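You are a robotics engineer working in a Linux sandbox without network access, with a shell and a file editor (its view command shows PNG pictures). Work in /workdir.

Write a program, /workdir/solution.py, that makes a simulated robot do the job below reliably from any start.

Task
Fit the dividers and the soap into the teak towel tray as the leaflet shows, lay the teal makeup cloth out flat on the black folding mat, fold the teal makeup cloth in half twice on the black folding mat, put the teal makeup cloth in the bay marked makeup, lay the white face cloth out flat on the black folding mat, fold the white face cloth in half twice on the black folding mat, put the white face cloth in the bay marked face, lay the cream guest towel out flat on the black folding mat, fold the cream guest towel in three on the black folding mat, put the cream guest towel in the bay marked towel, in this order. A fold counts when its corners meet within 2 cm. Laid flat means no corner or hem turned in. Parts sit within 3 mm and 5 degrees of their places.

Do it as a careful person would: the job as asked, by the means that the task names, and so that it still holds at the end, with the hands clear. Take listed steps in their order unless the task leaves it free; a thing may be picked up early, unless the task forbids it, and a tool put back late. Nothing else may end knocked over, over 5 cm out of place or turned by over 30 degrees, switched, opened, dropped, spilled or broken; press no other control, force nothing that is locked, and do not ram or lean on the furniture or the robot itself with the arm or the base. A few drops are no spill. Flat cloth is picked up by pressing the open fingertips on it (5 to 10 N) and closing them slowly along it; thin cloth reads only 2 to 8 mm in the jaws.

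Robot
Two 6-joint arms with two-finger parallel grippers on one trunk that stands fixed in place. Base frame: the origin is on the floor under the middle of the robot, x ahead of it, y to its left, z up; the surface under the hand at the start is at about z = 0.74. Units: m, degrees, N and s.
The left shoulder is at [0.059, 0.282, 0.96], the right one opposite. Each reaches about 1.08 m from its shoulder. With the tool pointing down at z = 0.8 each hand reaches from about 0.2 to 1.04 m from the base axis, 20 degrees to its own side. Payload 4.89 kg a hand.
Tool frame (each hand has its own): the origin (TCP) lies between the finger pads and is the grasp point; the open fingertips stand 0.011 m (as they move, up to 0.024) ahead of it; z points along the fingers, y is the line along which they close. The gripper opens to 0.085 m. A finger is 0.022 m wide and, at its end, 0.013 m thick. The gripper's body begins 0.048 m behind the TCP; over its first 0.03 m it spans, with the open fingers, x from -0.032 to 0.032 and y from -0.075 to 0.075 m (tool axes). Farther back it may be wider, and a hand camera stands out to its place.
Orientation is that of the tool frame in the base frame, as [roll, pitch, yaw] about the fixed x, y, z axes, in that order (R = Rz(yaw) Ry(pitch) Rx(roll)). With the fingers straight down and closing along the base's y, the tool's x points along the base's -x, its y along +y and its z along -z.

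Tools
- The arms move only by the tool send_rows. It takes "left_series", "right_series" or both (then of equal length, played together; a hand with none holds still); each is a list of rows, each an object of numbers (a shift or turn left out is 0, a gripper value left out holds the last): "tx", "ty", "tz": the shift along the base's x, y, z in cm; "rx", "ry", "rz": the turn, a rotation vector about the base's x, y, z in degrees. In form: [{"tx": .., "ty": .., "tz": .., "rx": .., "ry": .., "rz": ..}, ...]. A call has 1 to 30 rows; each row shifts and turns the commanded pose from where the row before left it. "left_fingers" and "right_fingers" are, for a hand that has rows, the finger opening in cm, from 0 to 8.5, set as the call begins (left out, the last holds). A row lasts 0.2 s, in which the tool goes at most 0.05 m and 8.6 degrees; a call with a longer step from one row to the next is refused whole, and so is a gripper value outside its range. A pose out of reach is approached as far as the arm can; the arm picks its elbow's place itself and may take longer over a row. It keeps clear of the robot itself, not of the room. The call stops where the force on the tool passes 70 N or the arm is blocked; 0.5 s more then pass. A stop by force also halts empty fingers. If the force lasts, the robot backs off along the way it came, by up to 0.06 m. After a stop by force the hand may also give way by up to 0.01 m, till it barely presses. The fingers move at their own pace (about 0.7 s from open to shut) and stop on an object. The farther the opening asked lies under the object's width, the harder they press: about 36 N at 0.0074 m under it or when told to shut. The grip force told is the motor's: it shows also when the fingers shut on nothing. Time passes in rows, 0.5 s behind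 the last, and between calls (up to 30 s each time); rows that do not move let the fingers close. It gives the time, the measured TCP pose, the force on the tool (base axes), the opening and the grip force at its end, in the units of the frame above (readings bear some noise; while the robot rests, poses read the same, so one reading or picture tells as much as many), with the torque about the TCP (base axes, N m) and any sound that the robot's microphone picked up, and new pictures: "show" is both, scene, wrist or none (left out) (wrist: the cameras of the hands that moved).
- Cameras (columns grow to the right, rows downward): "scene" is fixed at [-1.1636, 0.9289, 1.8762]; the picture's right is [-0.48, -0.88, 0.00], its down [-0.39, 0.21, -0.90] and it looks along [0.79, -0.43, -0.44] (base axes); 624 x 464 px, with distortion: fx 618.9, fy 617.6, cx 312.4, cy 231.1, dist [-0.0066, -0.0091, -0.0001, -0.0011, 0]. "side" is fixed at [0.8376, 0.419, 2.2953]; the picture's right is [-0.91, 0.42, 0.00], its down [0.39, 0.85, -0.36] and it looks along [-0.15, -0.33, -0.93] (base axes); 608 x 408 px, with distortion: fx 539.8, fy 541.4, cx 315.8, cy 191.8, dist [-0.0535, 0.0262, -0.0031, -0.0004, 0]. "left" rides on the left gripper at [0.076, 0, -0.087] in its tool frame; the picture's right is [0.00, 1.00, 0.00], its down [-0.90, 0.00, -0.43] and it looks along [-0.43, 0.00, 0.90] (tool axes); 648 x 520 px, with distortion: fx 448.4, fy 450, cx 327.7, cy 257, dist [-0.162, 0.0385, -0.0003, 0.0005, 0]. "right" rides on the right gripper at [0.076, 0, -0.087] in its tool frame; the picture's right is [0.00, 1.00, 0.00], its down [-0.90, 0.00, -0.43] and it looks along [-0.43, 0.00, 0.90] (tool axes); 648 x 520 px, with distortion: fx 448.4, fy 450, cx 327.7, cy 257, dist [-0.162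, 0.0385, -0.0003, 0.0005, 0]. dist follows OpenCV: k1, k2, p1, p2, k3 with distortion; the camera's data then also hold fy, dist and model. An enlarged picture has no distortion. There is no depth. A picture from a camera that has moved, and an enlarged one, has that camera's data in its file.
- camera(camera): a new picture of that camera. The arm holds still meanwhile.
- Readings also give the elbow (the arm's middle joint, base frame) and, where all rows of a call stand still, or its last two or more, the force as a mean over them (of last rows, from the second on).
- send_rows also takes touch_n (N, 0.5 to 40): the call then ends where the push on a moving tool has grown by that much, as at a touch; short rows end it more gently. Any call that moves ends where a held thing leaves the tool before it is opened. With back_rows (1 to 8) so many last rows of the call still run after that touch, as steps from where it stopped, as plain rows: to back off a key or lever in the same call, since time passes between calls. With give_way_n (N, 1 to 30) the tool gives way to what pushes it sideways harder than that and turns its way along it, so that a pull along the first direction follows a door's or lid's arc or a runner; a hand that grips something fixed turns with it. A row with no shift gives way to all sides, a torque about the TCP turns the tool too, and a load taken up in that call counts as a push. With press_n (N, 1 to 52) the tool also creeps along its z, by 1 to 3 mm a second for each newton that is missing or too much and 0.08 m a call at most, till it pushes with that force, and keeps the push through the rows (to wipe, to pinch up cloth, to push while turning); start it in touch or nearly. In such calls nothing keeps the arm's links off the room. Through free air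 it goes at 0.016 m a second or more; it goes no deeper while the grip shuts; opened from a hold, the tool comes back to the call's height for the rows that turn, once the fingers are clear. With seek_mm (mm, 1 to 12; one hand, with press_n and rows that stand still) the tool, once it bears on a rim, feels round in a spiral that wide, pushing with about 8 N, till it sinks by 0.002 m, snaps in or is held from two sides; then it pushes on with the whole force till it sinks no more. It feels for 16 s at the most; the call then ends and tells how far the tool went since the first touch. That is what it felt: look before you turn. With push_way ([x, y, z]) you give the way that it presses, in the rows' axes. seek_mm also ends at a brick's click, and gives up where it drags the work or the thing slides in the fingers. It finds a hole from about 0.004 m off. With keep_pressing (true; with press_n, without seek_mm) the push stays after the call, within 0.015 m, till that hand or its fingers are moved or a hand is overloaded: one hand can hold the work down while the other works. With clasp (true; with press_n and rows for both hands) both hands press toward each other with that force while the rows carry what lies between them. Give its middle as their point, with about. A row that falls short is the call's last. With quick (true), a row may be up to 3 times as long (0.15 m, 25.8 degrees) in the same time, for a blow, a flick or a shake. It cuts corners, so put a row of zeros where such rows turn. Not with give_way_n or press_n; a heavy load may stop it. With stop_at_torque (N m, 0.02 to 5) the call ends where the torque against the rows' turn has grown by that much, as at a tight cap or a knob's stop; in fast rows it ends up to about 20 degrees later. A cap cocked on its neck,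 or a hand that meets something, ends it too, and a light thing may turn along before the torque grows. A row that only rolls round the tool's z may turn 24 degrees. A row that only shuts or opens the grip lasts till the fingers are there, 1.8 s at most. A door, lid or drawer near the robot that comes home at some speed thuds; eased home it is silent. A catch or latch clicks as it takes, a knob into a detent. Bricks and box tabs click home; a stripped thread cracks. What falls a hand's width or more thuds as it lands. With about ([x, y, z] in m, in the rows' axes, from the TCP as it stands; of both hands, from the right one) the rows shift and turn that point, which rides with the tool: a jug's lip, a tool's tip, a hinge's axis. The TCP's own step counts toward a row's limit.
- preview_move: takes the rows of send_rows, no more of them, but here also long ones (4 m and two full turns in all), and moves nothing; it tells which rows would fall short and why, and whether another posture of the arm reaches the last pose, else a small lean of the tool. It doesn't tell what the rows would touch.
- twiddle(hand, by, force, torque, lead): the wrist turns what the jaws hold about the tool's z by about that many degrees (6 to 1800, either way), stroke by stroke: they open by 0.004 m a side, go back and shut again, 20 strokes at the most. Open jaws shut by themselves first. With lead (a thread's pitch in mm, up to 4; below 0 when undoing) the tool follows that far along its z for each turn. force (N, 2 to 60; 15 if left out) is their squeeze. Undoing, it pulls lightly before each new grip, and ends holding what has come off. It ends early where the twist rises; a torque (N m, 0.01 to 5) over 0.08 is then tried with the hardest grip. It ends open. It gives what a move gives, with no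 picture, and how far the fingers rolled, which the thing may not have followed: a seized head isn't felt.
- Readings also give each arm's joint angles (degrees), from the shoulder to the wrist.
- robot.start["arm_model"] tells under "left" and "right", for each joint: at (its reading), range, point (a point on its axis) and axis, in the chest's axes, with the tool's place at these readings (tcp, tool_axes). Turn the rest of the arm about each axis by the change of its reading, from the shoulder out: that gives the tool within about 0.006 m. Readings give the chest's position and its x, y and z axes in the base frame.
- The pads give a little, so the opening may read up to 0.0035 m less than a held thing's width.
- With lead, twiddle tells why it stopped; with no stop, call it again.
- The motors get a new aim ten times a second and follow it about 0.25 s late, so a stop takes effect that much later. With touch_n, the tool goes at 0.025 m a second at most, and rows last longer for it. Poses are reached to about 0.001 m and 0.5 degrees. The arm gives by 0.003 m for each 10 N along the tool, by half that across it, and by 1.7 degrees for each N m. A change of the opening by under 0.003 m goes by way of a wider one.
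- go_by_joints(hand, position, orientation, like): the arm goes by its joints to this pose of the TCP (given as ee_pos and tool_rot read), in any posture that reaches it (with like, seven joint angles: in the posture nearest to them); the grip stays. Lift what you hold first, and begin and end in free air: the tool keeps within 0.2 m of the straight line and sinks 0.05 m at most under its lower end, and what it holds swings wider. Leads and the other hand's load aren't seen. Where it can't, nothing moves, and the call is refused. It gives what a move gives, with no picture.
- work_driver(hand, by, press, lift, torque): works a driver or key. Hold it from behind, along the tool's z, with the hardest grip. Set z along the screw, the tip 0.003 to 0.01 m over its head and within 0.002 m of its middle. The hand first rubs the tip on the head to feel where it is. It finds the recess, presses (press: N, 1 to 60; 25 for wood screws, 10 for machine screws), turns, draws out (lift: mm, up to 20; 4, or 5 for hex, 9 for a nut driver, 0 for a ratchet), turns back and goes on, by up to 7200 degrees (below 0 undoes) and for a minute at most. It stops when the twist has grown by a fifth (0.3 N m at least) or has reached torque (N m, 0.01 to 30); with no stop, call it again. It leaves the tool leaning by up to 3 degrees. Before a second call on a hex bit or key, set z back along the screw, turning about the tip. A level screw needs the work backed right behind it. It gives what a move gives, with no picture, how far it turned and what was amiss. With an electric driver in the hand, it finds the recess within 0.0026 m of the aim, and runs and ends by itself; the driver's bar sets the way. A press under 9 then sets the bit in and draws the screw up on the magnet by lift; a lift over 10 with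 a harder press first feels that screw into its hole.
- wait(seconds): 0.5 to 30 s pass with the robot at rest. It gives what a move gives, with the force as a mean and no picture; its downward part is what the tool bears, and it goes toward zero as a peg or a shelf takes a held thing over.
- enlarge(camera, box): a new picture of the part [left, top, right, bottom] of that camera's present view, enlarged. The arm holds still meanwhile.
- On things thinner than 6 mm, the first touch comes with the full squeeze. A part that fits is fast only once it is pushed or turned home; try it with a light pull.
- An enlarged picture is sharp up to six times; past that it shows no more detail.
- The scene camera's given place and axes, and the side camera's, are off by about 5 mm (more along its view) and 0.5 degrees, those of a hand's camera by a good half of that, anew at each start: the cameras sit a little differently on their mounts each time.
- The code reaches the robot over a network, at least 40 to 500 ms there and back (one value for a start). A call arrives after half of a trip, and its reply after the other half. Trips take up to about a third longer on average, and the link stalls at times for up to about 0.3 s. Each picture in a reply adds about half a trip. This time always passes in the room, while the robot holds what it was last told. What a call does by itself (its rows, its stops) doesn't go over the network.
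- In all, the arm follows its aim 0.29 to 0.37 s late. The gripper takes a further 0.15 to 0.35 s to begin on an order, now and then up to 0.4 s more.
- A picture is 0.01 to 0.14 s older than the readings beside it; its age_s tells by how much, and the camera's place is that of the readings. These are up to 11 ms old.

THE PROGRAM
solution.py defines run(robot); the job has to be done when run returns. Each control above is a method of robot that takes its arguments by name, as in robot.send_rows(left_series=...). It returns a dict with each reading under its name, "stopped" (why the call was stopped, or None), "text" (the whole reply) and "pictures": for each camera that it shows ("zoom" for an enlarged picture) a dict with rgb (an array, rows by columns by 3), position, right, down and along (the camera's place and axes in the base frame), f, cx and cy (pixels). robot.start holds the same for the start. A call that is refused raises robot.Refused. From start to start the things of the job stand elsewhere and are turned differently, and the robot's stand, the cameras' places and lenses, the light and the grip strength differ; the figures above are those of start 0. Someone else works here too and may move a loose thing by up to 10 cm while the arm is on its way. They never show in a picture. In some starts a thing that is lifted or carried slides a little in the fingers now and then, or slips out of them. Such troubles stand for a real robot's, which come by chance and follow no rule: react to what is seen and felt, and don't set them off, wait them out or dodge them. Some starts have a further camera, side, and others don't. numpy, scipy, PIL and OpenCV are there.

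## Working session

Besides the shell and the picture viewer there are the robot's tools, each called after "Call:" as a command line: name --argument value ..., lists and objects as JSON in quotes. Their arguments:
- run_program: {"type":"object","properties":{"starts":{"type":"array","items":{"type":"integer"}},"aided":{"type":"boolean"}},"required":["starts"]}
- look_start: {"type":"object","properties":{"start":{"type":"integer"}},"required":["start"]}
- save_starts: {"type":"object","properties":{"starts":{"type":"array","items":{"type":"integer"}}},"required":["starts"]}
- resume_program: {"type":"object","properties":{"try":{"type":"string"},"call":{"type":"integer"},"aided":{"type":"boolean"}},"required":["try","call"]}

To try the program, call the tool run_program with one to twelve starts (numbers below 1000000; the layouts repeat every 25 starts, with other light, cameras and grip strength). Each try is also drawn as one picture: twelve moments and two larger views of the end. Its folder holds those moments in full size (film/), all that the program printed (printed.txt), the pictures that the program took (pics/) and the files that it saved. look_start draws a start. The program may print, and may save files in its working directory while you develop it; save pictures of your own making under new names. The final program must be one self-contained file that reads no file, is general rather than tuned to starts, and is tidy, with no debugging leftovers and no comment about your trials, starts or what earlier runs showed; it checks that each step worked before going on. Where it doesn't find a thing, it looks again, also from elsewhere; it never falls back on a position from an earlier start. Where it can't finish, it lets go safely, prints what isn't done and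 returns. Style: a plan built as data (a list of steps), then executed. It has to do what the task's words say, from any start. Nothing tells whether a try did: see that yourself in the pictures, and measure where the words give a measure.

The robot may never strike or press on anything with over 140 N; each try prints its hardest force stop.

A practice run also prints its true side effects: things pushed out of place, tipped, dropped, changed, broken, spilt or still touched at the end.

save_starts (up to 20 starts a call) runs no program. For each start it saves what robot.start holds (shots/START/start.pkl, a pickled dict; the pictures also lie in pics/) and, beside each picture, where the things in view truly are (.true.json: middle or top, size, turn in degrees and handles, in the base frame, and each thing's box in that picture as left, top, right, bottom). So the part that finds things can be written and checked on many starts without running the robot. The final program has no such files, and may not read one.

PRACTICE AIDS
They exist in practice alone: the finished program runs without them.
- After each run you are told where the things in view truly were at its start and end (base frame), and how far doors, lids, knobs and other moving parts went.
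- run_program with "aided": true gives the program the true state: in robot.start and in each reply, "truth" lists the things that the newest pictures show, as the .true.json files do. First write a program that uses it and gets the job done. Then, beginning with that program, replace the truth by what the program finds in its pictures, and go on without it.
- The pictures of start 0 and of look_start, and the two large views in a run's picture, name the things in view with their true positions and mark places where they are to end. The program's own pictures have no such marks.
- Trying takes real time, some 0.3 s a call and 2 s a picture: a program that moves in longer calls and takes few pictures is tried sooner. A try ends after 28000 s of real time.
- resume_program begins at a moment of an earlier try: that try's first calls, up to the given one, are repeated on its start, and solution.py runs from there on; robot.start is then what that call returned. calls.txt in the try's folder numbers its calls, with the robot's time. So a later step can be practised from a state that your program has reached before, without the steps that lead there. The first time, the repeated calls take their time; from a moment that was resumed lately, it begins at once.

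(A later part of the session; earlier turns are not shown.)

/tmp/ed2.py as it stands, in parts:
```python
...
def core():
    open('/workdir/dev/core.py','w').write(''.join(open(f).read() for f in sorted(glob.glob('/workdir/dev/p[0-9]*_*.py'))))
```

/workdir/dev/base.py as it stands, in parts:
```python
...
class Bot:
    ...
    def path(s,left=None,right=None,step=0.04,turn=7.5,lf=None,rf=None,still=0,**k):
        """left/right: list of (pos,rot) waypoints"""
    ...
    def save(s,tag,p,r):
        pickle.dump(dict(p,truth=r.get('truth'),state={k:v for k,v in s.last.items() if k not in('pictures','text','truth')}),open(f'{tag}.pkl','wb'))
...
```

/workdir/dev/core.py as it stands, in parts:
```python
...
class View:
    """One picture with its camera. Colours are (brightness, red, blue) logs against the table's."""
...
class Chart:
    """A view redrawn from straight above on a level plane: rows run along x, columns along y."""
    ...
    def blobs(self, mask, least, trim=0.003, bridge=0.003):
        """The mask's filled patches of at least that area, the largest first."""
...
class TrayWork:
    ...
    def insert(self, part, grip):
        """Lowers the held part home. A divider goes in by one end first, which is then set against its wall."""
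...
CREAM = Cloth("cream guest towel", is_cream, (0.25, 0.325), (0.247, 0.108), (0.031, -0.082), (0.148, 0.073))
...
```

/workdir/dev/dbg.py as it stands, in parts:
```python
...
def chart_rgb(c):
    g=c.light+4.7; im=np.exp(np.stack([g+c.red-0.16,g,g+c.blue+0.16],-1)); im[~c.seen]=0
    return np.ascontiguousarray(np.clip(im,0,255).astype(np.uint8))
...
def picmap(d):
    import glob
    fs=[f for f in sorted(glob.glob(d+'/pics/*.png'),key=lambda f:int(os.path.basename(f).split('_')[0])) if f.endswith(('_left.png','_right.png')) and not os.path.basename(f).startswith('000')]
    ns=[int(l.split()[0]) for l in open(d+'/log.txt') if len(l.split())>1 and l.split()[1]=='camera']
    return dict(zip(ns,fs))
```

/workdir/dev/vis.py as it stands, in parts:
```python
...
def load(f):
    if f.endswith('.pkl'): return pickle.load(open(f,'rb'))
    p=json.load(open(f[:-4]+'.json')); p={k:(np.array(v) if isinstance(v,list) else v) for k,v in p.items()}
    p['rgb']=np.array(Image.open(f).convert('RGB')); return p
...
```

Call:
run_program --starts '[62,63,64,65,66,67,68,69,70,71,72,73]' --aided true

```text
start 62: the program ran to its end; ended at 396 s after 177 calls; force stops 0; side effects: none; picture: runs/030_start62/film.png
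truly, at the start (base frame, m): long divider middle [1.001, -0.313, 0.763], turned -91.0 degrees; short divider middle [0.921, -0.339, 0.767], turned -95.0 degrees; green bath soap middle [0.882, -0.078, 0.755], turned 15.0 degrees; teal makeup cloth middle [0.625, 0.329, 0.757]; black folding mat top [0.645, -0.02, 0.743], turned -90.0 degrees; bay marked makeup top [0.779, -0.324, 0.746], turned -90.0 degrees; white face cloth middle [0.837, 0.393, 0.758]; bay marked face top [0.597, -0.324, 0.746], turned -90.0 degrees; cream guest towel middle [0.925, 0.11, 0.758]; bay marked towel top [0.719, -0.482, 0.746], turned -90.0 degrees; teak towel tray middle [0.688, -0.4, 0.766], turned -90.0 degrees
truly, at the end (base frame, m): long divider middle [1.001, -0.313, 0.763], turned -91.0 degrees; short divider middle [0.921, -0.339, 0.767], turned -95.0 degrees; green bath soap middle [0.882, -0.078, 0.755], turned 15.0 degrees; teal makeup cloth middle [0.625, 0.329, 0.757]; black folding mat top [0.645, -0.02, 0.743], turned -90.0 degrees; bay marked makeup top [0.779, -0.324, 0.746], turned -90.0 degrees; white face cloth middle [0.837, 0.393, 0.758]; bay marked face top [0.597, -0.324, 0.746], turned -90.0 degrees; cream guest towel middle [0.764, -0.462, 0.765]; bay marked towel top [0.719, -0.482, 0.746], turned -90.0 degrees; teak towel tray middle [0.688, -0.4, 0.766], turned -90.0 degrees; slotted beech block middle [0.934, -0.398, 0.75], turned -95.0 degrees; slotted beech block middle [0.944, -0.283, 0.75], turned -95.0 degrees; leaflet middle [1.129, -0.43, 0.873], turned -90.0 degrees
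Stopping: enough

start 63: the program ran to its end; ended at 467 s after 193 calls; force stops 0; side effects: none; picture: runs/030_start63/film.png
truly, at the start (base frame, m): long divider middle [0.964, -0.395, 0.767], turned -88.0 degrees; short divider middle [0.931, -0.373, 0.767], turned -88.0 degrees; green bath soap middle [0.923, -0.07, 0.755], turned -51.0 degrees; teal makeup cloth middle [0.547, 0.285, 0.758]; black folding mat top [0.645, -0.02, 0.743], turned -90.0 degrees; bay marked makeup top [0.779, -0.324, 0.746], turned -90.0 degrees; white face cloth middle [0.8, 0.38, 0.759]; bay marked face top [0.597, -0.324, 0.746], turned -90.0 degrees; cream guest towel middle [0.875, 0.06, 0.761]; bay marked towel top [0.719, -0.482, 0.746], turned -90.0 degrees
truly, at the end (base frame, m): long divider middle [0.964, -0.395, 0.767], turned -88.0 degrees; short divider middle [0.931, -0.373, 0.767], turned -88.0 degrees; green bath soap middle [0.923, -0.07, 0.755], turned -51.0 degrees; teal makeup cloth middle [0.547, 0.282, 0.757]; black folding mat top [0.645, -0.02, 0.743], turned -90.0 degrees; bay marked makeup top [0.779, -0.324, 0.746], turned -90.0 degrees; white face cloth middle [0.8, 0.38, 0.759]; bay marked face top [0.597, -0.324, 0.746], turned -90.0 degrees; cream guest towel middle [0.723, -0.483, 0.755]; bay marked towel top [0.719, -0.482, 0.746], turned -90.0 degrees; teak towel tray middle [0.688, -0.4, 0.766], turned -90.0 degrees; slotted beech block middle [0.951, -0.43, 0.75], turned -88.0 degrees; slotted beech block middle [0.947, -0.315, 0.75], turned -88.0 degrees; leaflet middle [1.107, -0.442, 0.873], turned -93.0 degrees
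Stopping: enough

start 64: the program ran to its end; ended at 451 s after 173 calls; force stops 0; side effects: none; picture: runs/030_start64/film.png
truly, at the start (base frame, m): long divider middle [0.989, -0.509, 0.767], turned -89.0 degrees; short divider middle [0.955, -0.488, 0.767], turned -89.0 degrees; green bath soap middle [0.936, -0.248, 0.755], turned -87.0 degrees; teal makeup cloth middle [0.655, 0.215, 0.758]; black folding mat top [0.695, -0.17, 0.743], turned -90.0 degrees; bay marked makeup top [0.829, -0.474, 0.746], turned -90.0 degrees; white face cloth middle [0.864, 0.162, 0.758]; bay marked face top [0.647, -0.474, 0.746], turned -90.0 degrees; cream guest towel middle [0.955, -0.108, 0.759]; bay marked towel top [0.769, -0.632, 0.746], turned -90.0 degrees; teak towel tray middle [0.738, -0.55, 0.766], turned -90.0 degrees
truly, at the end (base frame, m): long divider middle [0.989, -0.509, 0.767], turned -89.0 degrees; short divider middle [0.955, -0.488, 0.767], turned -89.0 degrees; green bath soap middle [0.936, -0.248, 0.755], turned -87.0 degrees; teal makeup cloth middle [0.655, 0.215, 0.758]; black folding mat top [0.695, -0.17, 0.743], turned -90.0 degrees; bay marked makeup top [0.829, -0.474, 0.746], turned -90.0 degrees; white face cloth middle [0.864, 0.162, 0.758]; bay marked face top [0.647, -0.474, 0.746], turned -90.0 degrees; cream guest towel middle [0.681, -0.135, 0.746]; bay marked towel top [0.769, -0.632, 0.746], turned -90.0 degrees; teak towel tray middle [0.738, -0.55, 0.766], turned -90.0 degrees
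Stopping: the job has taken too long

start 65: the program ran to its end; ended at 540 s after 222 calls; force stops 0; side effects: none; picture: runs/030_start65/film.png
truly, at the start (base frame, m): long divider middle [0.993, -0.556, 0.763], turned -91.0 degrees; short divider middle [0.912, -0.418, 0.767], turned -91.0 degrees; green bath soap middle [0.903, -0.241, 0.755], turned 96.0 degrees; teal makeup cloth middle [0.599, 0.184, 0.765]; black folding mat top [0.645, -0.12, 0.743], turned -90.0 degrees; bay marked makeup top [0.779, -0.424, 0.746], turned -90.0 degrees; white face cloth middle [0.795, 0.26, 0.76]; bay marked face top [0.597, -0.424, 0.746], turned -90.0 degrees; cream guest towel middle [0.924, -0.009, 0.758]; bay marked towel top [0.719, -0.582, 0.746], turned -90.0 degrees; teak towel tray middle [0.688, -0.5, 0.766], turned -90.0 degrees
truly, at the end (base frame, m): long divider middle [0.993, -0.556, 0.763], turned -91.0 degrees; short divider middle [0.912, -0.418, 0.767], turned -91.0 degrees; green bath soap middle [0.903, -0.241, 0.755], turned 96.0 degrees; teal makeup cloth middle [0.598, 0.182, 0.764]; black folding mat top [0.645, -0.12, 0.743], turned -90.0 degrees; bay marked makeup top [0.779, -0.424, 0.746], turned -90.0 degrees; white face cloth middle [0.795, 0.26, 0.76]; bay marked face top [0.597, -0.424, 0.746], turned -90.0 degrees; cream guest towel middle [0.641, -0.077, 0.752]; bay marked towel top [0.719, -0.582, 0.746], turned -90.0 degrees; slotted beech block middle [0.931, -0.361, 0.75], turned -91.0 degrees; teak towel tray middle [0.688, -0.5, 0.766], turned -90.0 degrees; slotted beech block middle [0.929, -0.476, 0.75], turned -91.0 degrees
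Stopping: the job has taken too long

start 66: the program ran to its end; ended at 444 s after 180 calls; force stops 0; side effects: none; picture: runs/030_start66/film.png
truly, at the start (base frame, m): long divider middle [0.947, -0.424, 0.767], turned -97.0 degrees; short divider middle [0.917, -0.398, 0.767], turned -97.0 degrees; green bath soap middle [0.869, -0.163, 0.755], turned -25.0 degrees; teal makeup cloth middle [0.555, 0.234, 0.755]; black folding mat top [0.645, -0.12, 0.743], turned -90.0 degrees; bay marked makeup top [0.779, -0.424, 0.746], turned -90.0 degrees; white face cloth middle [0.812, 0.314, 0.758]; bay marked face top [0.597, -0.424, 0.746], turned -90.0 degrees; cream guest towel middle [0.919, 0.001, 0.759]; bay marked towel top [0.719, -0.582, 0.746], turned -90.0 degrees; teak towel tray middle [0.688, -0.5, 0.766], turned -90.0 degrees
truly, at the end (base frame, m): long divider middle [0.947, -0.424, 0.767], turned -97.0 degrees; short divider middle [0.917, -0.398, 0.767], turned -97.0 degrees; green bath soap middle [0.869, -0.163, 0.755], turned -25.0 degrees; teal makeup cloth middle [0.555, 0.234, 0.755]; black folding mat top [0.645, -0.12, 0.743], turned -90.0 degrees; bay marked makeup top [0.779, -0.424, 0.746], turned -90.0 degrees; white face cloth middle [0.812, 0.314, 0.758]; bay marked face top [0.597, -0.424, 0.746], turned -90.0 degrees; cream guest towel middle [0.64, -0.116, 0.746]; bay marked towel top [0.719, -0.582, 0.746], turned -90.0 degrees; slotted beech block middle [0.942, -0.343, 0.75], turned -97.0 degrees; slotted beech block middle [0.928, -0.457, 0.75], turned -97.0 degrees; teak towel tray middle [0.688, -0.5, 0.766], turned -90.0 degrees; leaflet middle [1.123, -0.533, 0.873], turned -90.0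 degrees
Stopping: the job has taken too long

start 67: the program ran to its end; ended at 455 s after 208 calls; force stops 0; side effects: none; picture: runs/030_start67/film.png
truly, at the start (base frame, m): long divider middle [0.844, -0.338, 0.767], turned -86.0 degrees; short divider middle [0.81, -0.318, 0.767], turned -86.0 degrees; green bath soap middle [0.823, -0.032, 0.755], turned -80.0 degrees; teal makeup cloth middle [0.517, 0.366, 0.759]; black folding mat top [0.545, 0.03, 0.743], turned -90.0 degrees; bay marked makeup top [0.679, -0.274, 0.746], turned -90.0 degrees; white face cloth middle [0.718, 0.449, 0.758]; bay marked face top [0.497, -0.274, 0.746], turned -90.0 degrees; cream guest towel middle [0.82, 0.156, 0.763]; bay marked towel top [0.619, -0.432, 0.746], turned -90.0 degrees; teak towel tray middle [0.588, -0.35, 0.766], turned -90.0 degrees; slotted beech block middle [0.823, -0.26, 0.75], turned -86.0 degrees; slotted beech block middle [0.832, -0.374, 0.75], turned -86.0 degrees
truly, at the end (base frame, m): long divider middle [0.844, -0.338, 0.767], turned -86.0 degrees; short divider middle [0.81, -0.318, 0.767], turned -86.0 degrees; green bath soap middle [0.823, -0.032, 0.755], turned -80.0 degrees; teal makeup cloth middle [0.517, 0.366, 0.759]; black folding mat top [0.545, 0.03, 0.743], turned -90.0 degrees; bay marked makeup top [0.68, -0.292, 0.746], turned -92.0 degrees; white face cloth middle [0.718, 0.449, 0.758]; bay marked face top [0.498, -0.288, 0.746], turned -92.0 degrees; cream guest towel middle [0.535, 0.087, 0.749]
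Stopping: the job has taken too long

start 68: the program ran to its end; ended at 452 s after 188 calls; force stops 0; side effects: none; picture: runs/030_start68/film.png
truly, at the start (base frame, m): long divider middle [0.899, -0.33, 0.767], turned -90.0 degrees; short divider middle [0.866, -0.308, 0.767], turned -90.0 degrees; green bath soap middle [0.86, -0.012, 0.755], turned 43.0 degrees; teal makeup cloth middle [0.563, 0.379, 0.761]; black folding mat top [0.595, 0.03, 0.743], turned -90.0 degrees; bay marked makeup top [0.729, -0.274, 0.746], turned -90.0 degrees; white face cloth middle [0.792, 0.466, 0.756]; bay marked face top [0.547, -0.274, 0.746], turned -90.0 degrees; cream guest towel middle [0.9, 0.167, 0.763]; bay marked towel top [0.669, -0.432, 0.746], turned -90.0 degrees; teak towel tray middle [0.638, -0.35, 0.766], turned -90.0 degrees
truly, at the end (base frame, m): long divider middle [0.899, -0.33, 0.767], turned -90.0 degrees; short divider middle [0.866, -0.308, 0.767], turned -90.0 degrees; green bath soap middle [0.86, -0.012, 0.755], turned 43.0 degrees; teal makeup cloth middle [0.563, 0.379, 0.761]; black folding mat top [0.595, 0.03, 0.743], turned -90.0 degrees; bay marked makeup top [0.729, -0.274, 0.746], turned -90.0 degrees; white face cloth middle [0.792, 0.466, 0.756]; bay marked face top [0.547, -0.274, 0.746], turned -90.0 degrees; cream guest towel middle [0.602, 0.066, 0.756]; bay marked towel top [0.669, -0.432, 0.746], turned -90.0 degrees; teak towel tray middle [0.638, -0.35, 0.766], turned -90.0 degrees
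Stopping: the job has taken too long

start 69: the program ran to its end; ended at 440 s after 171 calls; force stops 0; side effects: none; picture: runs/030_start69/film.png
truly, at the start (base frame, m): long divider middle [0.961, -0.215, 0.767], turned -88.0 degrees; short divider middle [0.927, -0.194, 0.767], turned -88.0 degrees; green bath soap middle [0.855, 0.039, 0.755], turned -180.0 degrees; teal makeup cloth middle [0.587, 0.401, 0.761]; black folding mat top [0.645, 0.08, 0.743], turned -90.0 degrees; bay marked makeup top [0.779, -0.224, 0.746], turned -90.0 degrees; white face cloth middle [0.83, 0.45, 0.757]; bay marked face top [0.597, -0.224, 0.746], turned -90.0 degrees; cream guest towel middle [0.924, 0.197, 0.764]; bay marked towel top [0.719, -0.382, 0.746], turned -90.0 degrees
truly, at the end (base frame, m): long divider middle [0.961, -0.215, 0.767], turned -88.0 degrees; short divider middle [0.927, -0.194, 0.767], turned -88.0 degrees; green bath soap middle [0.855, 0.039, 0.755], turned -180.0 degrees; teal makeup cloth middle [0.587, 0.401, 0.761]; black folding mat top [0.645, 0.08, 0.743], turned -90.0 degrees; bay marked makeup top [0.778, -0.234, 0.746], turned -88.0 degrees; white face cloth middle [0.83, 0.45, 0.757]; bay marked face top [0.596, -0.24, 0.746], turned -88.0 degrees; cream guest towel middle [0.728, -0.386, 0.753]; bay marked towel top [0.724, -0.394, 0.746], turned -88.0 degrees; teak towel tray middle [0.69, -0.313, 0.766], turned -88.0 degrees; slotted beech block middle [0.947, -0.251, 0.75], turned -88.0 degrees; leaflet middle [1.099, -0.371, 0.873], turned -93.0 degrees; slotted beech block middle [0.944, -0.136, 0.75], turned -88.0 degrees
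Stopping: enough

start 70: the program ran to its end; ended at 447 s after 200 calls; force stops 0; side effects: none; picture: runs/030_start70/film.png
truly, at the start (base frame, m): long divider middle [0.945, -0.379, 0.767], turned -95.0 degrees; short divider middle [0.914, -0.354, 0.767], turned -95.0 degrees; green bath soap middle [0.932, -0.048, 0.755], turned -87.0 degrees; teal makeup cloth middle [0.57, 0.265, 0.758]; black folding mat top [0.645, -0.02, 0.743], turned -90.0 degrees; bay marked makeup top [0.779, -0.324, 0.746], turned -90.0 degrees; white face cloth middle [0.784, 0.381, 0.757]; bay marked face top [0.597, -0.324, 0.746], turned -90.0 degrees; cream guest towel middle [0.886, 0.135, 0.759]; bay marked towel top [0.719, -0.482, 0.746], turned -90.0 degrees; teak towel tray middle [0.688, -0.4, 0.766], turned -90.0 degrees
truly, at the end (base frame, m): long divider middle [0.945, -0.379, 0.767], turned -95.0 degrees; short divider middle [0.914, -0.354, 0.767], turned -95.0 degrees; green bath soap middle [0.932, -0.048, 0.755], turned -87.0 degrees; teal makeup cloth middle [0.571, 0.281, 0.757]; black folding mat top [0.645, -0.02, 0.743], turned -90.0 degrees; bay marked makeup top [0.779, -0.324, 0.746], turned -90.0 degrees; white face cloth middle [0.784, 0.381, 0.757]; bay marked face top [0.597, -0.324, 0.746], turned -90.0 degrees; cream guest towel middle [0.64, -0.016, 0.746]; bay marked towel top [0.719, -0.482, 0.746], turned -90.0 degrees; slotted beech block middle [0.937, -0.298, 0.75], turned -95.0 degrees; teak towel tray middle [0.688, -0.4, 0.766], turned -90.0 degrees; slotted beech block middle [0.927, -0.413, 0.75], turned -95.0 degrees; leaflet middle [1.082, -0.378, 0.873], turned -90.0 degrees
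Stopping: the job has taken too long

start 71: the program ran to its end; ended at 370 s after 167 calls; force stops 0; side effects: none; picture: runs/030_start71/film.png
truly, at the start (base frame, m): long divider middle [0.945, -0.303, 0.767], turned -86.0 degrees; short divider middle [0.911, -0.282, 0.767], turned -86.0 degrees; green bath soap middle [0.834, -0.168, 0.755], turned 102.0 degrees; teal makeup cloth middle [0.555, 0.313, 0.757]; black folding mat top [0.645, -0.02, 0.743], turned -90.0 degrees; bay marked makeup top [0.779, -0.324, 0.746], turned -90.0 degrees; white face cloth middle [0.789, 0.385, 0.754]; bay marked face top [0.597, -0.324, 0.746], turned -90.0 degrees; cream guest towel middle [0.888, 0.129, 0.763]; bay marked towel top [0.719, -0.482, 0.746], turned -90.0 degrees; teak towel tray middle [0.688, -0.4, 0.766], turned -90.0 degrees
truly, at the end (base frame, m): long divider middle [0.945, -0.303, 0.767], turned -86.0 degrees; short divider middle [0.911, -0.282, 0.767], turned -86.0 degrees; green bath soap middle [0.855, -0.172, 0.755], turned 82.0 degrees; teal makeup cloth middle [0.555, 0.313, 0.757]; black folding mat top [0.645, -0.02, 0.743], turned -90.0 degrees; bay marked makeup top [0.779, -0.324, 0.746], turned -90.0 degrees; white face cloth middle [0.789, 0.385, 0.754]; bay marked face top [0.597, -0.324, 0.746], turned -90.0 degrees; cream guest towel middle [0.72, -0.484, 0.752]; bay marked towel top [0.719, -0.482, 0.746], turned -90.0 degrees; teak towel tray middle [0.688, -0.4, 0.766], turned -90.0 degrees; slotted beech block middle [0.932, -0.339, 0.75], turned -86.0 degrees; leaflet middle [1.083, -0.388, 0.873], turned -89.0 degrees; slotted beech block middle [0.925, -0.224, 0.75], turned -86.0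 degrees
Stopping: enough

start 72: the program ran to its end; ended at 455 s after 177 calls; force stops 0; side effects: none; picture: runs/030_start72/film.png
truly, at the start (base frame, m): long divider middle [0.951, -0.157, 0.767], turned -94.0 degrees; short divider middle [0.919, -0.132, 0.767], turned -94.0 degrees; green bath soap middle [0.863, 0.034, 0.755], turned -33.0 degrees; teal makeup cloth middle [0.595, 0.397, 0.757]; black folding mat top [0.645, 0.08, 0.743], turned -90.0 degrees; bay marked makeup top [0.779, -0.224, 0.746], turned -90.0 degrees; white face cloth middle [0.84, 0.468, 0.755]; bay marked face top [0.597, -0.224, 0.746], turned -90.0 degrees; cream guest towel middle [0.916, 0.166, 0.76]; bay marked towel top [0.719, -0.382, 0.746], turned -90.0 degrees
truly, at the end (base frame, m): long divider middle [0.951, -0.157, 0.767], turned -94.0 degrees; short divider middle [0.919, -0.132, 0.767], turned -94.0 degrees; green bath soap middle [0.863, 0.034, 0.755], turned -33.0 degrees; teal makeup cloth middle [0.603, 0.387, 0.755]; black folding mat top [0.645, 0.08, 0.743], turned -90.0 degrees; bay marked makeup top [0.778, -0.229, 0.746], turned -89.0 degrees; white face cloth middle [0.84, 0.468, 0.755]; bay marked face top [0.596, -0.231, 0.746], turned -89.0 degrees; cream guest towel middle [0.634, 0.146, 0.75]; bay marked towel top [0.721, -0.388, 0.746], turned -89.0 degrees; slotted beech block middle [0.941, -0.076, 0.75], turned -94.0 degrees
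Stopping: the job has taken too long

start 73: the program ran to its end; ended at 457 s after 197 calls; force stops 0; side effects: none; picture: runs/030_start73/film.png
truly, at the start (base frame, m): long divider middle [0.901, -0.464, 0.767], turned -91.0 degrees; short divider middle [0.868, -0.441, 0.767], turned -91.0 degrees; green bath soap middle [0.834, -0.195, 0.755], turned 79.0 degrees; teal makeup cloth middle [0.519, 0.244, 0.761]; black folding mat top [0.595, -0.07, 0.743], turned -90.0 degrees; bay marked makeup top [0.729, -0.374, 0.746], turned -90.0 degrees; white face cloth middle [0.773, 0.341, 0.755]; bay marked face top [0.547, -0.374, 0.746], turned -90.0 degrees; cream guest towel middle [0.887, 0.033, 0.756]; bay marked towel top [0.669, -0.532, 0.746], turned -90.0 degrees; teak towel tray middle [0.638, -0.45, 0.766], turned -90.0 degrees; slotted beech block middle [0.887, -0.384, 0.75], turned -91.0 degrees; slotted beech block middle [0.885, -0.499, 0.75], turned -91.0 degrees
truly, at the end (base frame, m): long divider middle [0.901, -0.464, 0.767], turned -91.0 degrees; short divider middle [0.868, -0.441, 0.767], turned -91.0 degrees; green bath soap middle [0.834, -0.195, 0.755], turned 79.0 degrees; teal makeup cloth middle [0.52, 0.244, 0.76]; black folding mat top [0.595, -0.07, 0.743], turned -90.0 degrees; bay marked makeup top [0.729, -0.374, 0.746], turned -90.0 degrees; white face cloth middle [0.773, 0.341, 0.755]; bay marked face top [0.547, -0.374, 0.746], turned -90.0 degrees; cream guest towel middle [0.589, -0.051, 0.746]; bay marked towel top [0.669, -0.532, 0.746], turned -90.0 degrees; slotted beech block middle [0.887, -0.384, 0.75], turned -91.0 degrees; teak towel tray middle [0.638, -0.45, 0.766],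 turned -90.0 degrees; slotted beech block middle [0.885, -0.499, 0.75], turned -91.0 degrees; leaflet middle [1.063, -0.399, 0.873], turned -90.0 degrees
Stopping: the job has taken too long
```

```bash
cd /workdir; cp dev/clean_B.txt solution.py; python - <<'E'
import sys,re,glob; sys.path.insert(0,'/workdir/dev')
import core,dbg,numpy as np,cv2
from PIL import Image
T=[]
def crop(f,z,label):
    v=core.View(dbg.load(f)); sight=v.axes.T@np.array([0,-0.2,1]); t=(v.place+sight*(z-v.place[2])/sight[2])[:2]
    c=core.Chart(v,t,(0.22,0.22),z); b=c.blobs(core.CREAM.colour(c),0.004); mid=b[0].middle if b else t
    im=dbg.chart_rgb(core.Chart(v,mid,(0.15,0.085),z,0.001))[::-1,::-1]; im=np.clip((im-40.)*1.4+20,0,255).astype(np.uint8)[:300,:170].copy()
    cv2.putText(im,label,(2,13),0,0.5,(255,0,0),2); T.append(im)
for d in sorted(glob.glob('runs/030_start*')):
    pm=dbg.picmap(d); n=0; st=None; seq=[]; out=[]
    for l in open(d+'/log.txt'):
        if l[0].isdigit(): n=int(l.split()[0])
        A=lambda: [np.array(x.split(),float) for x in re.findall(r'\[([^\]]*)\]',l)]
        if l.startswith('# STATE'): st=A(); seq.append(l.split()[2][0]+str(round(100*float(l.split()[3]))))
        if l.startswith('# FOLDED') and st:
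            a=A(); L=st[0][[1,3]].mean(); W=a[0][[1,3]].mean(); m=abs(a[-1][1]-st[4][1]); off=re.search(r'\] ([\d.]+) \[',l)[1]
            out.append(f'FOLD {a[0].round()} off {1000*float(off):.0f} front {m+W/2-L/2:+.0f} back {m-W/2-L/6:+.0f}'); st=None; crop(pm[n],0.75,d[-2:]+' mat')
        if l.startswith('# BAY '): out.append(f'BAY {A()[0].round()}'); crop(pm[n],0.752,d[-2:]+' bay')
        if l.startswith('# BAYFAIL'):
            out.append('FAIL')
            if 'within' in l: crop(pm[n],0.752,d[-2:]+' bay')
        if l.startswith('# EXC') or l.startswith('# P  '): out.append(l[4:60].strip())
    print(d[-2:],' '.join(seq),'|',*out)
T+=[T[0]*0]*(-len(T)%9)
Image.fromarray(np.vstack([np.hstack(T[i:i+9]) for i in range(0,len(T),9)])).save('v/a.png')
E
```

```text
62 N28 d32 s49 w74 p46 w83 w95 w97 m95 w99 m99 | FOLD [251. 111. 249. 107.] off 17 front +1 back +0 FAIL
63 N26 d28 s53 d34 p39 p51 s49 p38 s46 w90 w96 m96 w97 | FOLD [254. 107. 245. 113.] off 8 front -2 back -5 BAY [244. 105. 220. 124.] FAIL
64 N25 d23 p39 d29 d24 d33 d32 d47 d41 d43 p59 p66 p75 w90 |
65 N33 d30 p38 s31 p49 w81 w92 m90 p70 w82 p63 p72 w93 w94 N34 w41 s37 p46 |
66 N30 d38 p50 p38 p78 p47 p33 p49 w94 w94 w93 w96 w91 w96 |
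67 N26 d29 s48 d53 p59 w94 w97 N33 f24 p41 w42 s62 p60 | FOLD [253. 110. 250. 106.] off 0 front +0 back -0 BAY [242. 111. 233. 107.]
68 N27 d22 s54 p40 p56 m17 d35 w55 p58 w77 p75 p74 p69 w79 | stopped in row 21 (left hand): the held thing left th
69 N25 d19 d33 s57 p54 w93 w95 m96 m97 w97 m97 | FOLD [254. 104. 252. 118.] off 14 front +2 back -1 BAY [242. 102. 236. 129.] FAIL
70 N29 d37 p46 w89 w98 N34 f22 p29 s28 d30 p64 w87 w95 | FOLD [249. 106. 248. 116.] off 0 front +5 back +2 BAY [231. 111. 230. 121.]
71 N24 d32 s34 d22 p34 p45 w89 w92 w96 w98 | FOLD [255. 110. 248. 108.] off 15 front -11 back -13 BAY [235. 107. 231. 109.]
72 N28 d32 s53 w96 w97 N32 f21 p35 s43 w66 | FOLD [247. 111. 249. 108.] off 0 front -9 back -11 BAY [238. 109. 221. 109.]
73 N29 d29 s41 d29 p44 p42 p53 p57 p47 w66 w88 w92 w94 w94 w93 |
```

View /workdir/v/a.png

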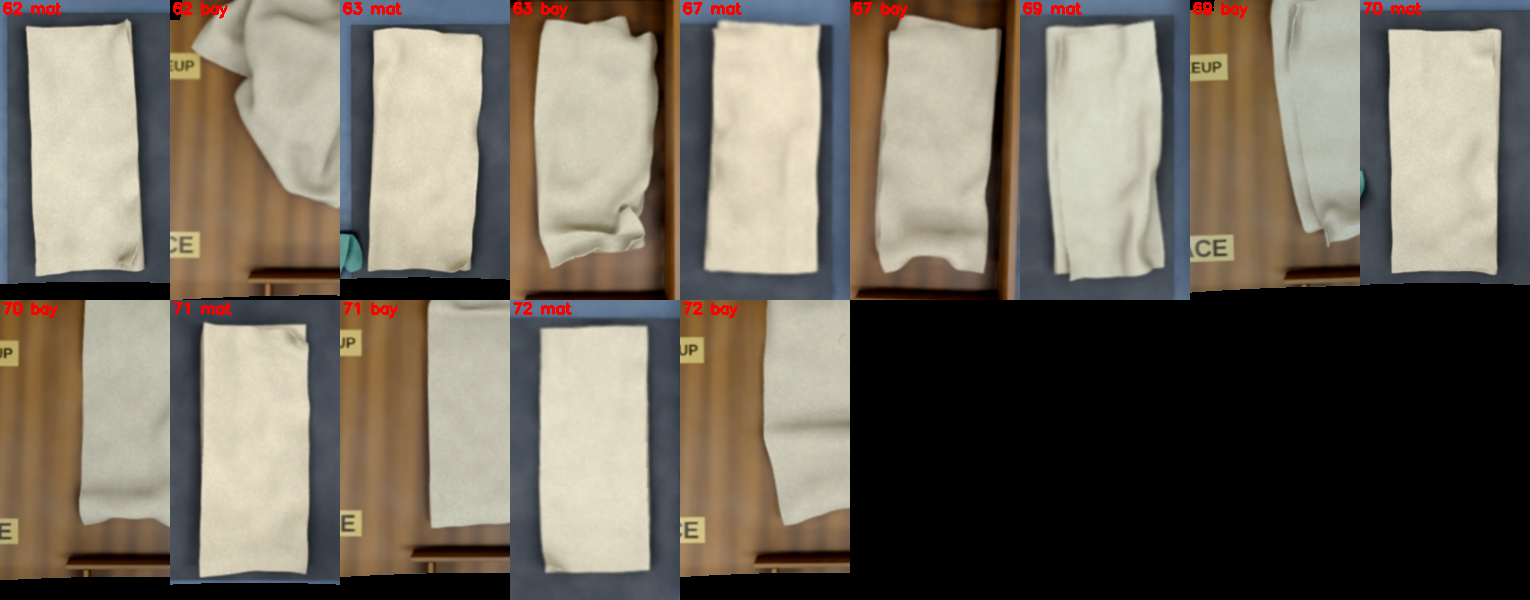

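```bash
cd /workdir; for d in runs/02[134]_start*; do grep -H "^# BAY \[2" $d/log.txt | tr -s ' ' | cut -c6-75; grep -H "failed: put the cream" $d/log.txt | cut -c6-150; done; grep -h "put the cream guest towel in its bay[ :]" runs/026*/printed.txt | grep -v "Not done" | cut -c1-140; echo; grep -A8 "^# pinched 0.058" runs/030_start62/log.txt | cut -c1-210; grep "^# pinched 0.058" runs/030_start*/log.txt | cut -c10-100;  grep -n "def carry_to_bay" -A28 dev/clean_A.txt | tail -17 | cut -c1-150
```

```text
023_start0/log.txt:# BAY [236.388 117.422 241.881 103.225] [15.49 3.68
023_start1/log.txt:# BAY [202.29 130.604 238.397 103.741] [ 6.589 5.59
023_start11/log.txt:# BAY [241.362 116.898 235.034 114.607] [2.848 0.6
023_start14/log.txt:# BAY [237.648 106.405 235.137 110.308] [ 3.644 10
023_start19/log.txt:# BAY [238.923 121.918 241.039 103.086] [3.215 4.9
023_start2/log.txt:# BAY [243.805 120.005 237.974 111.206] [1.921 1.66
023_start3/log.txt:# BAY [244.68 120.117 229.003 111.643] [13.797 1.48
023_start4/log.txt:# BAY [239.881 112.05 232.459 104.315] [ 5.305 11.4
023_start7/log.txt:# BAY [238.613 113.666 236.024 105.354] [ 4.024 12.
023_start9/log.txt:# BAY [226.129 116.464 241.327 104.4 ] [6.164 8.83 
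024_start35/log.txt:# BAY [241.498 110.54 224.804 118.663] [ 3.505 4.4
024_start45/log.txt:# BAY [237.219 116.026 243.751 116.352] [3.2 2.925
1490 s, done: put the cream guest towel in its bay (sides 248, 124, 243, 112 mm, layers 0 mm apart)
1837 s, done: put the cream guest towel in its bay (sides 243, 118, 243, 114 mm, layers 9 mm apart)
1656 s, done: put the cream guest towel in its bay (sides 228, 110, 228, 104 mm, layers 0 mm apart)

# pinched 0.058 [('right', 0.0164, 18.8, 3)]
167 t=371.7 (16) 13  R [0.6802,0.0902,1.051] [-180,0,-88] F[0.0,-0.6,0.5] w0.0024 g8.4 
168 t=376.9 (18) 22  R [0.7945,-0.4851,1.0516] [180,0,-90] F[-0.1,-0.3,-0.7] w0.0024 g8.6 
169 t=381.3 (16) 18  R [0.7841,-0.4805,0.9335] [-180,0,-90] F[0.8,0.3,-0.2] w0.0024 g8.0 
170 t=385.6 (19) 18  R [0.6387,-0.4805,0.7808] [-180,0,-90] F[0.2,0.5,0.2] w0.0024 g8.0 
171 t=387.4 (6) 1 {'right_fingers': 6.0} R [0.6387,-0.4804,0.7808] [-180,0,-90] F[-0.1,0.1,-0.3] w0.0602 g0.1 
172 t=389.1 (3) 5  R [0.6389,-0.4818,0.8519] [180,0,-90] F[0.0,-0.5,1.2] w0.0605 g0.1 
173 t=392.3 (3) 12 {'right_fingers': 8.5} L [0.4453,0.3997,1.0446] [180,0,120] F[-0.4,-1.0,0.4] w0.0854 g0.0 R [0.7527,-0.4841,1.0637] [180,-15,-180] F[-0.2,0.0,0.4] w0.0852 g0.0 
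174 camera {'camera': 'right'}
start62/log.txt:# pinched 0.058 [('right', 0.0164, 18.8, 3)]
start63/log.txt:# pinched 0.058 [('right', 0.0038, 33.0, 3)]
start67/log.txt:# pinched 0.058 [('right', 0.0073, 20.8, 3)]
start69/log.txt:# pinched 0.058 [('right', 0.0047, 33.5, 3)]
start70/log.txt:# pinched 0.058 [('right', 0.0078, 18.9, 3)]
start71/log.txt:# pinched 0.058 [('right', 0.007, 11.7, 3)]
start72/log.txt:# pinched 0.058 [('right', 0.0058, 27.3, 3)]
1709-        over, end = tail + 0.05 * f, tail + hang * f
1710-        stages = [(0.12, 0, [(q[:2] + 0.3 * hang * inward, MAT + 0.7 * hang, q[3]), (q[:2] + 0.5 * hang * inward, high, q[3])]),
1711-                  (0.16, 2, [((q[:2] + over) / 2, high, yaw), (over, high, yaw)]),
1712-                  (0.08, 0, [(over, TRAY_FLOOR + hang + 0.028, yaw), (tail + 0.012 * f, TRAY_FLOOR + hang + 0.022, yaw),
1713-                             (tail + 0.012 * f, TRAY_FLOOR + hang + 0.002, yaw),
1714-                             (end - 0.035 * f, TRAY_FLOOR + 0.037, yaw), (end, TRAY_FLOOR + 0.011, yaw)])]
1715-        for speed, rest, stops in stages:
1716-            if arms.width(hand) < HELD:
1717-                raise Undone("it slipped from the fingers")
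1718-            arms.go({hand: [leaned(hand, pose(*stop)) for stop in stops]}, speed=speed, rest=rest)
1719-            self.places[cloth] = stops[-1][0]
1720-        self.rise(self.release(0.034))
1721-
1722-    def check_bay(self, cloth):
1723-        bay = self.tray.at(*cloth.bay)
1724-        view = self.eyes.view("right", bay - (0.015, 0), 0.3 + 0.5 * cloth.folded[0], 0, TRAY_FLOOR)
1725-        chart = Chart(view, bay, (0.24, 0.36), TRAY_FLOOR + 0.006)
```

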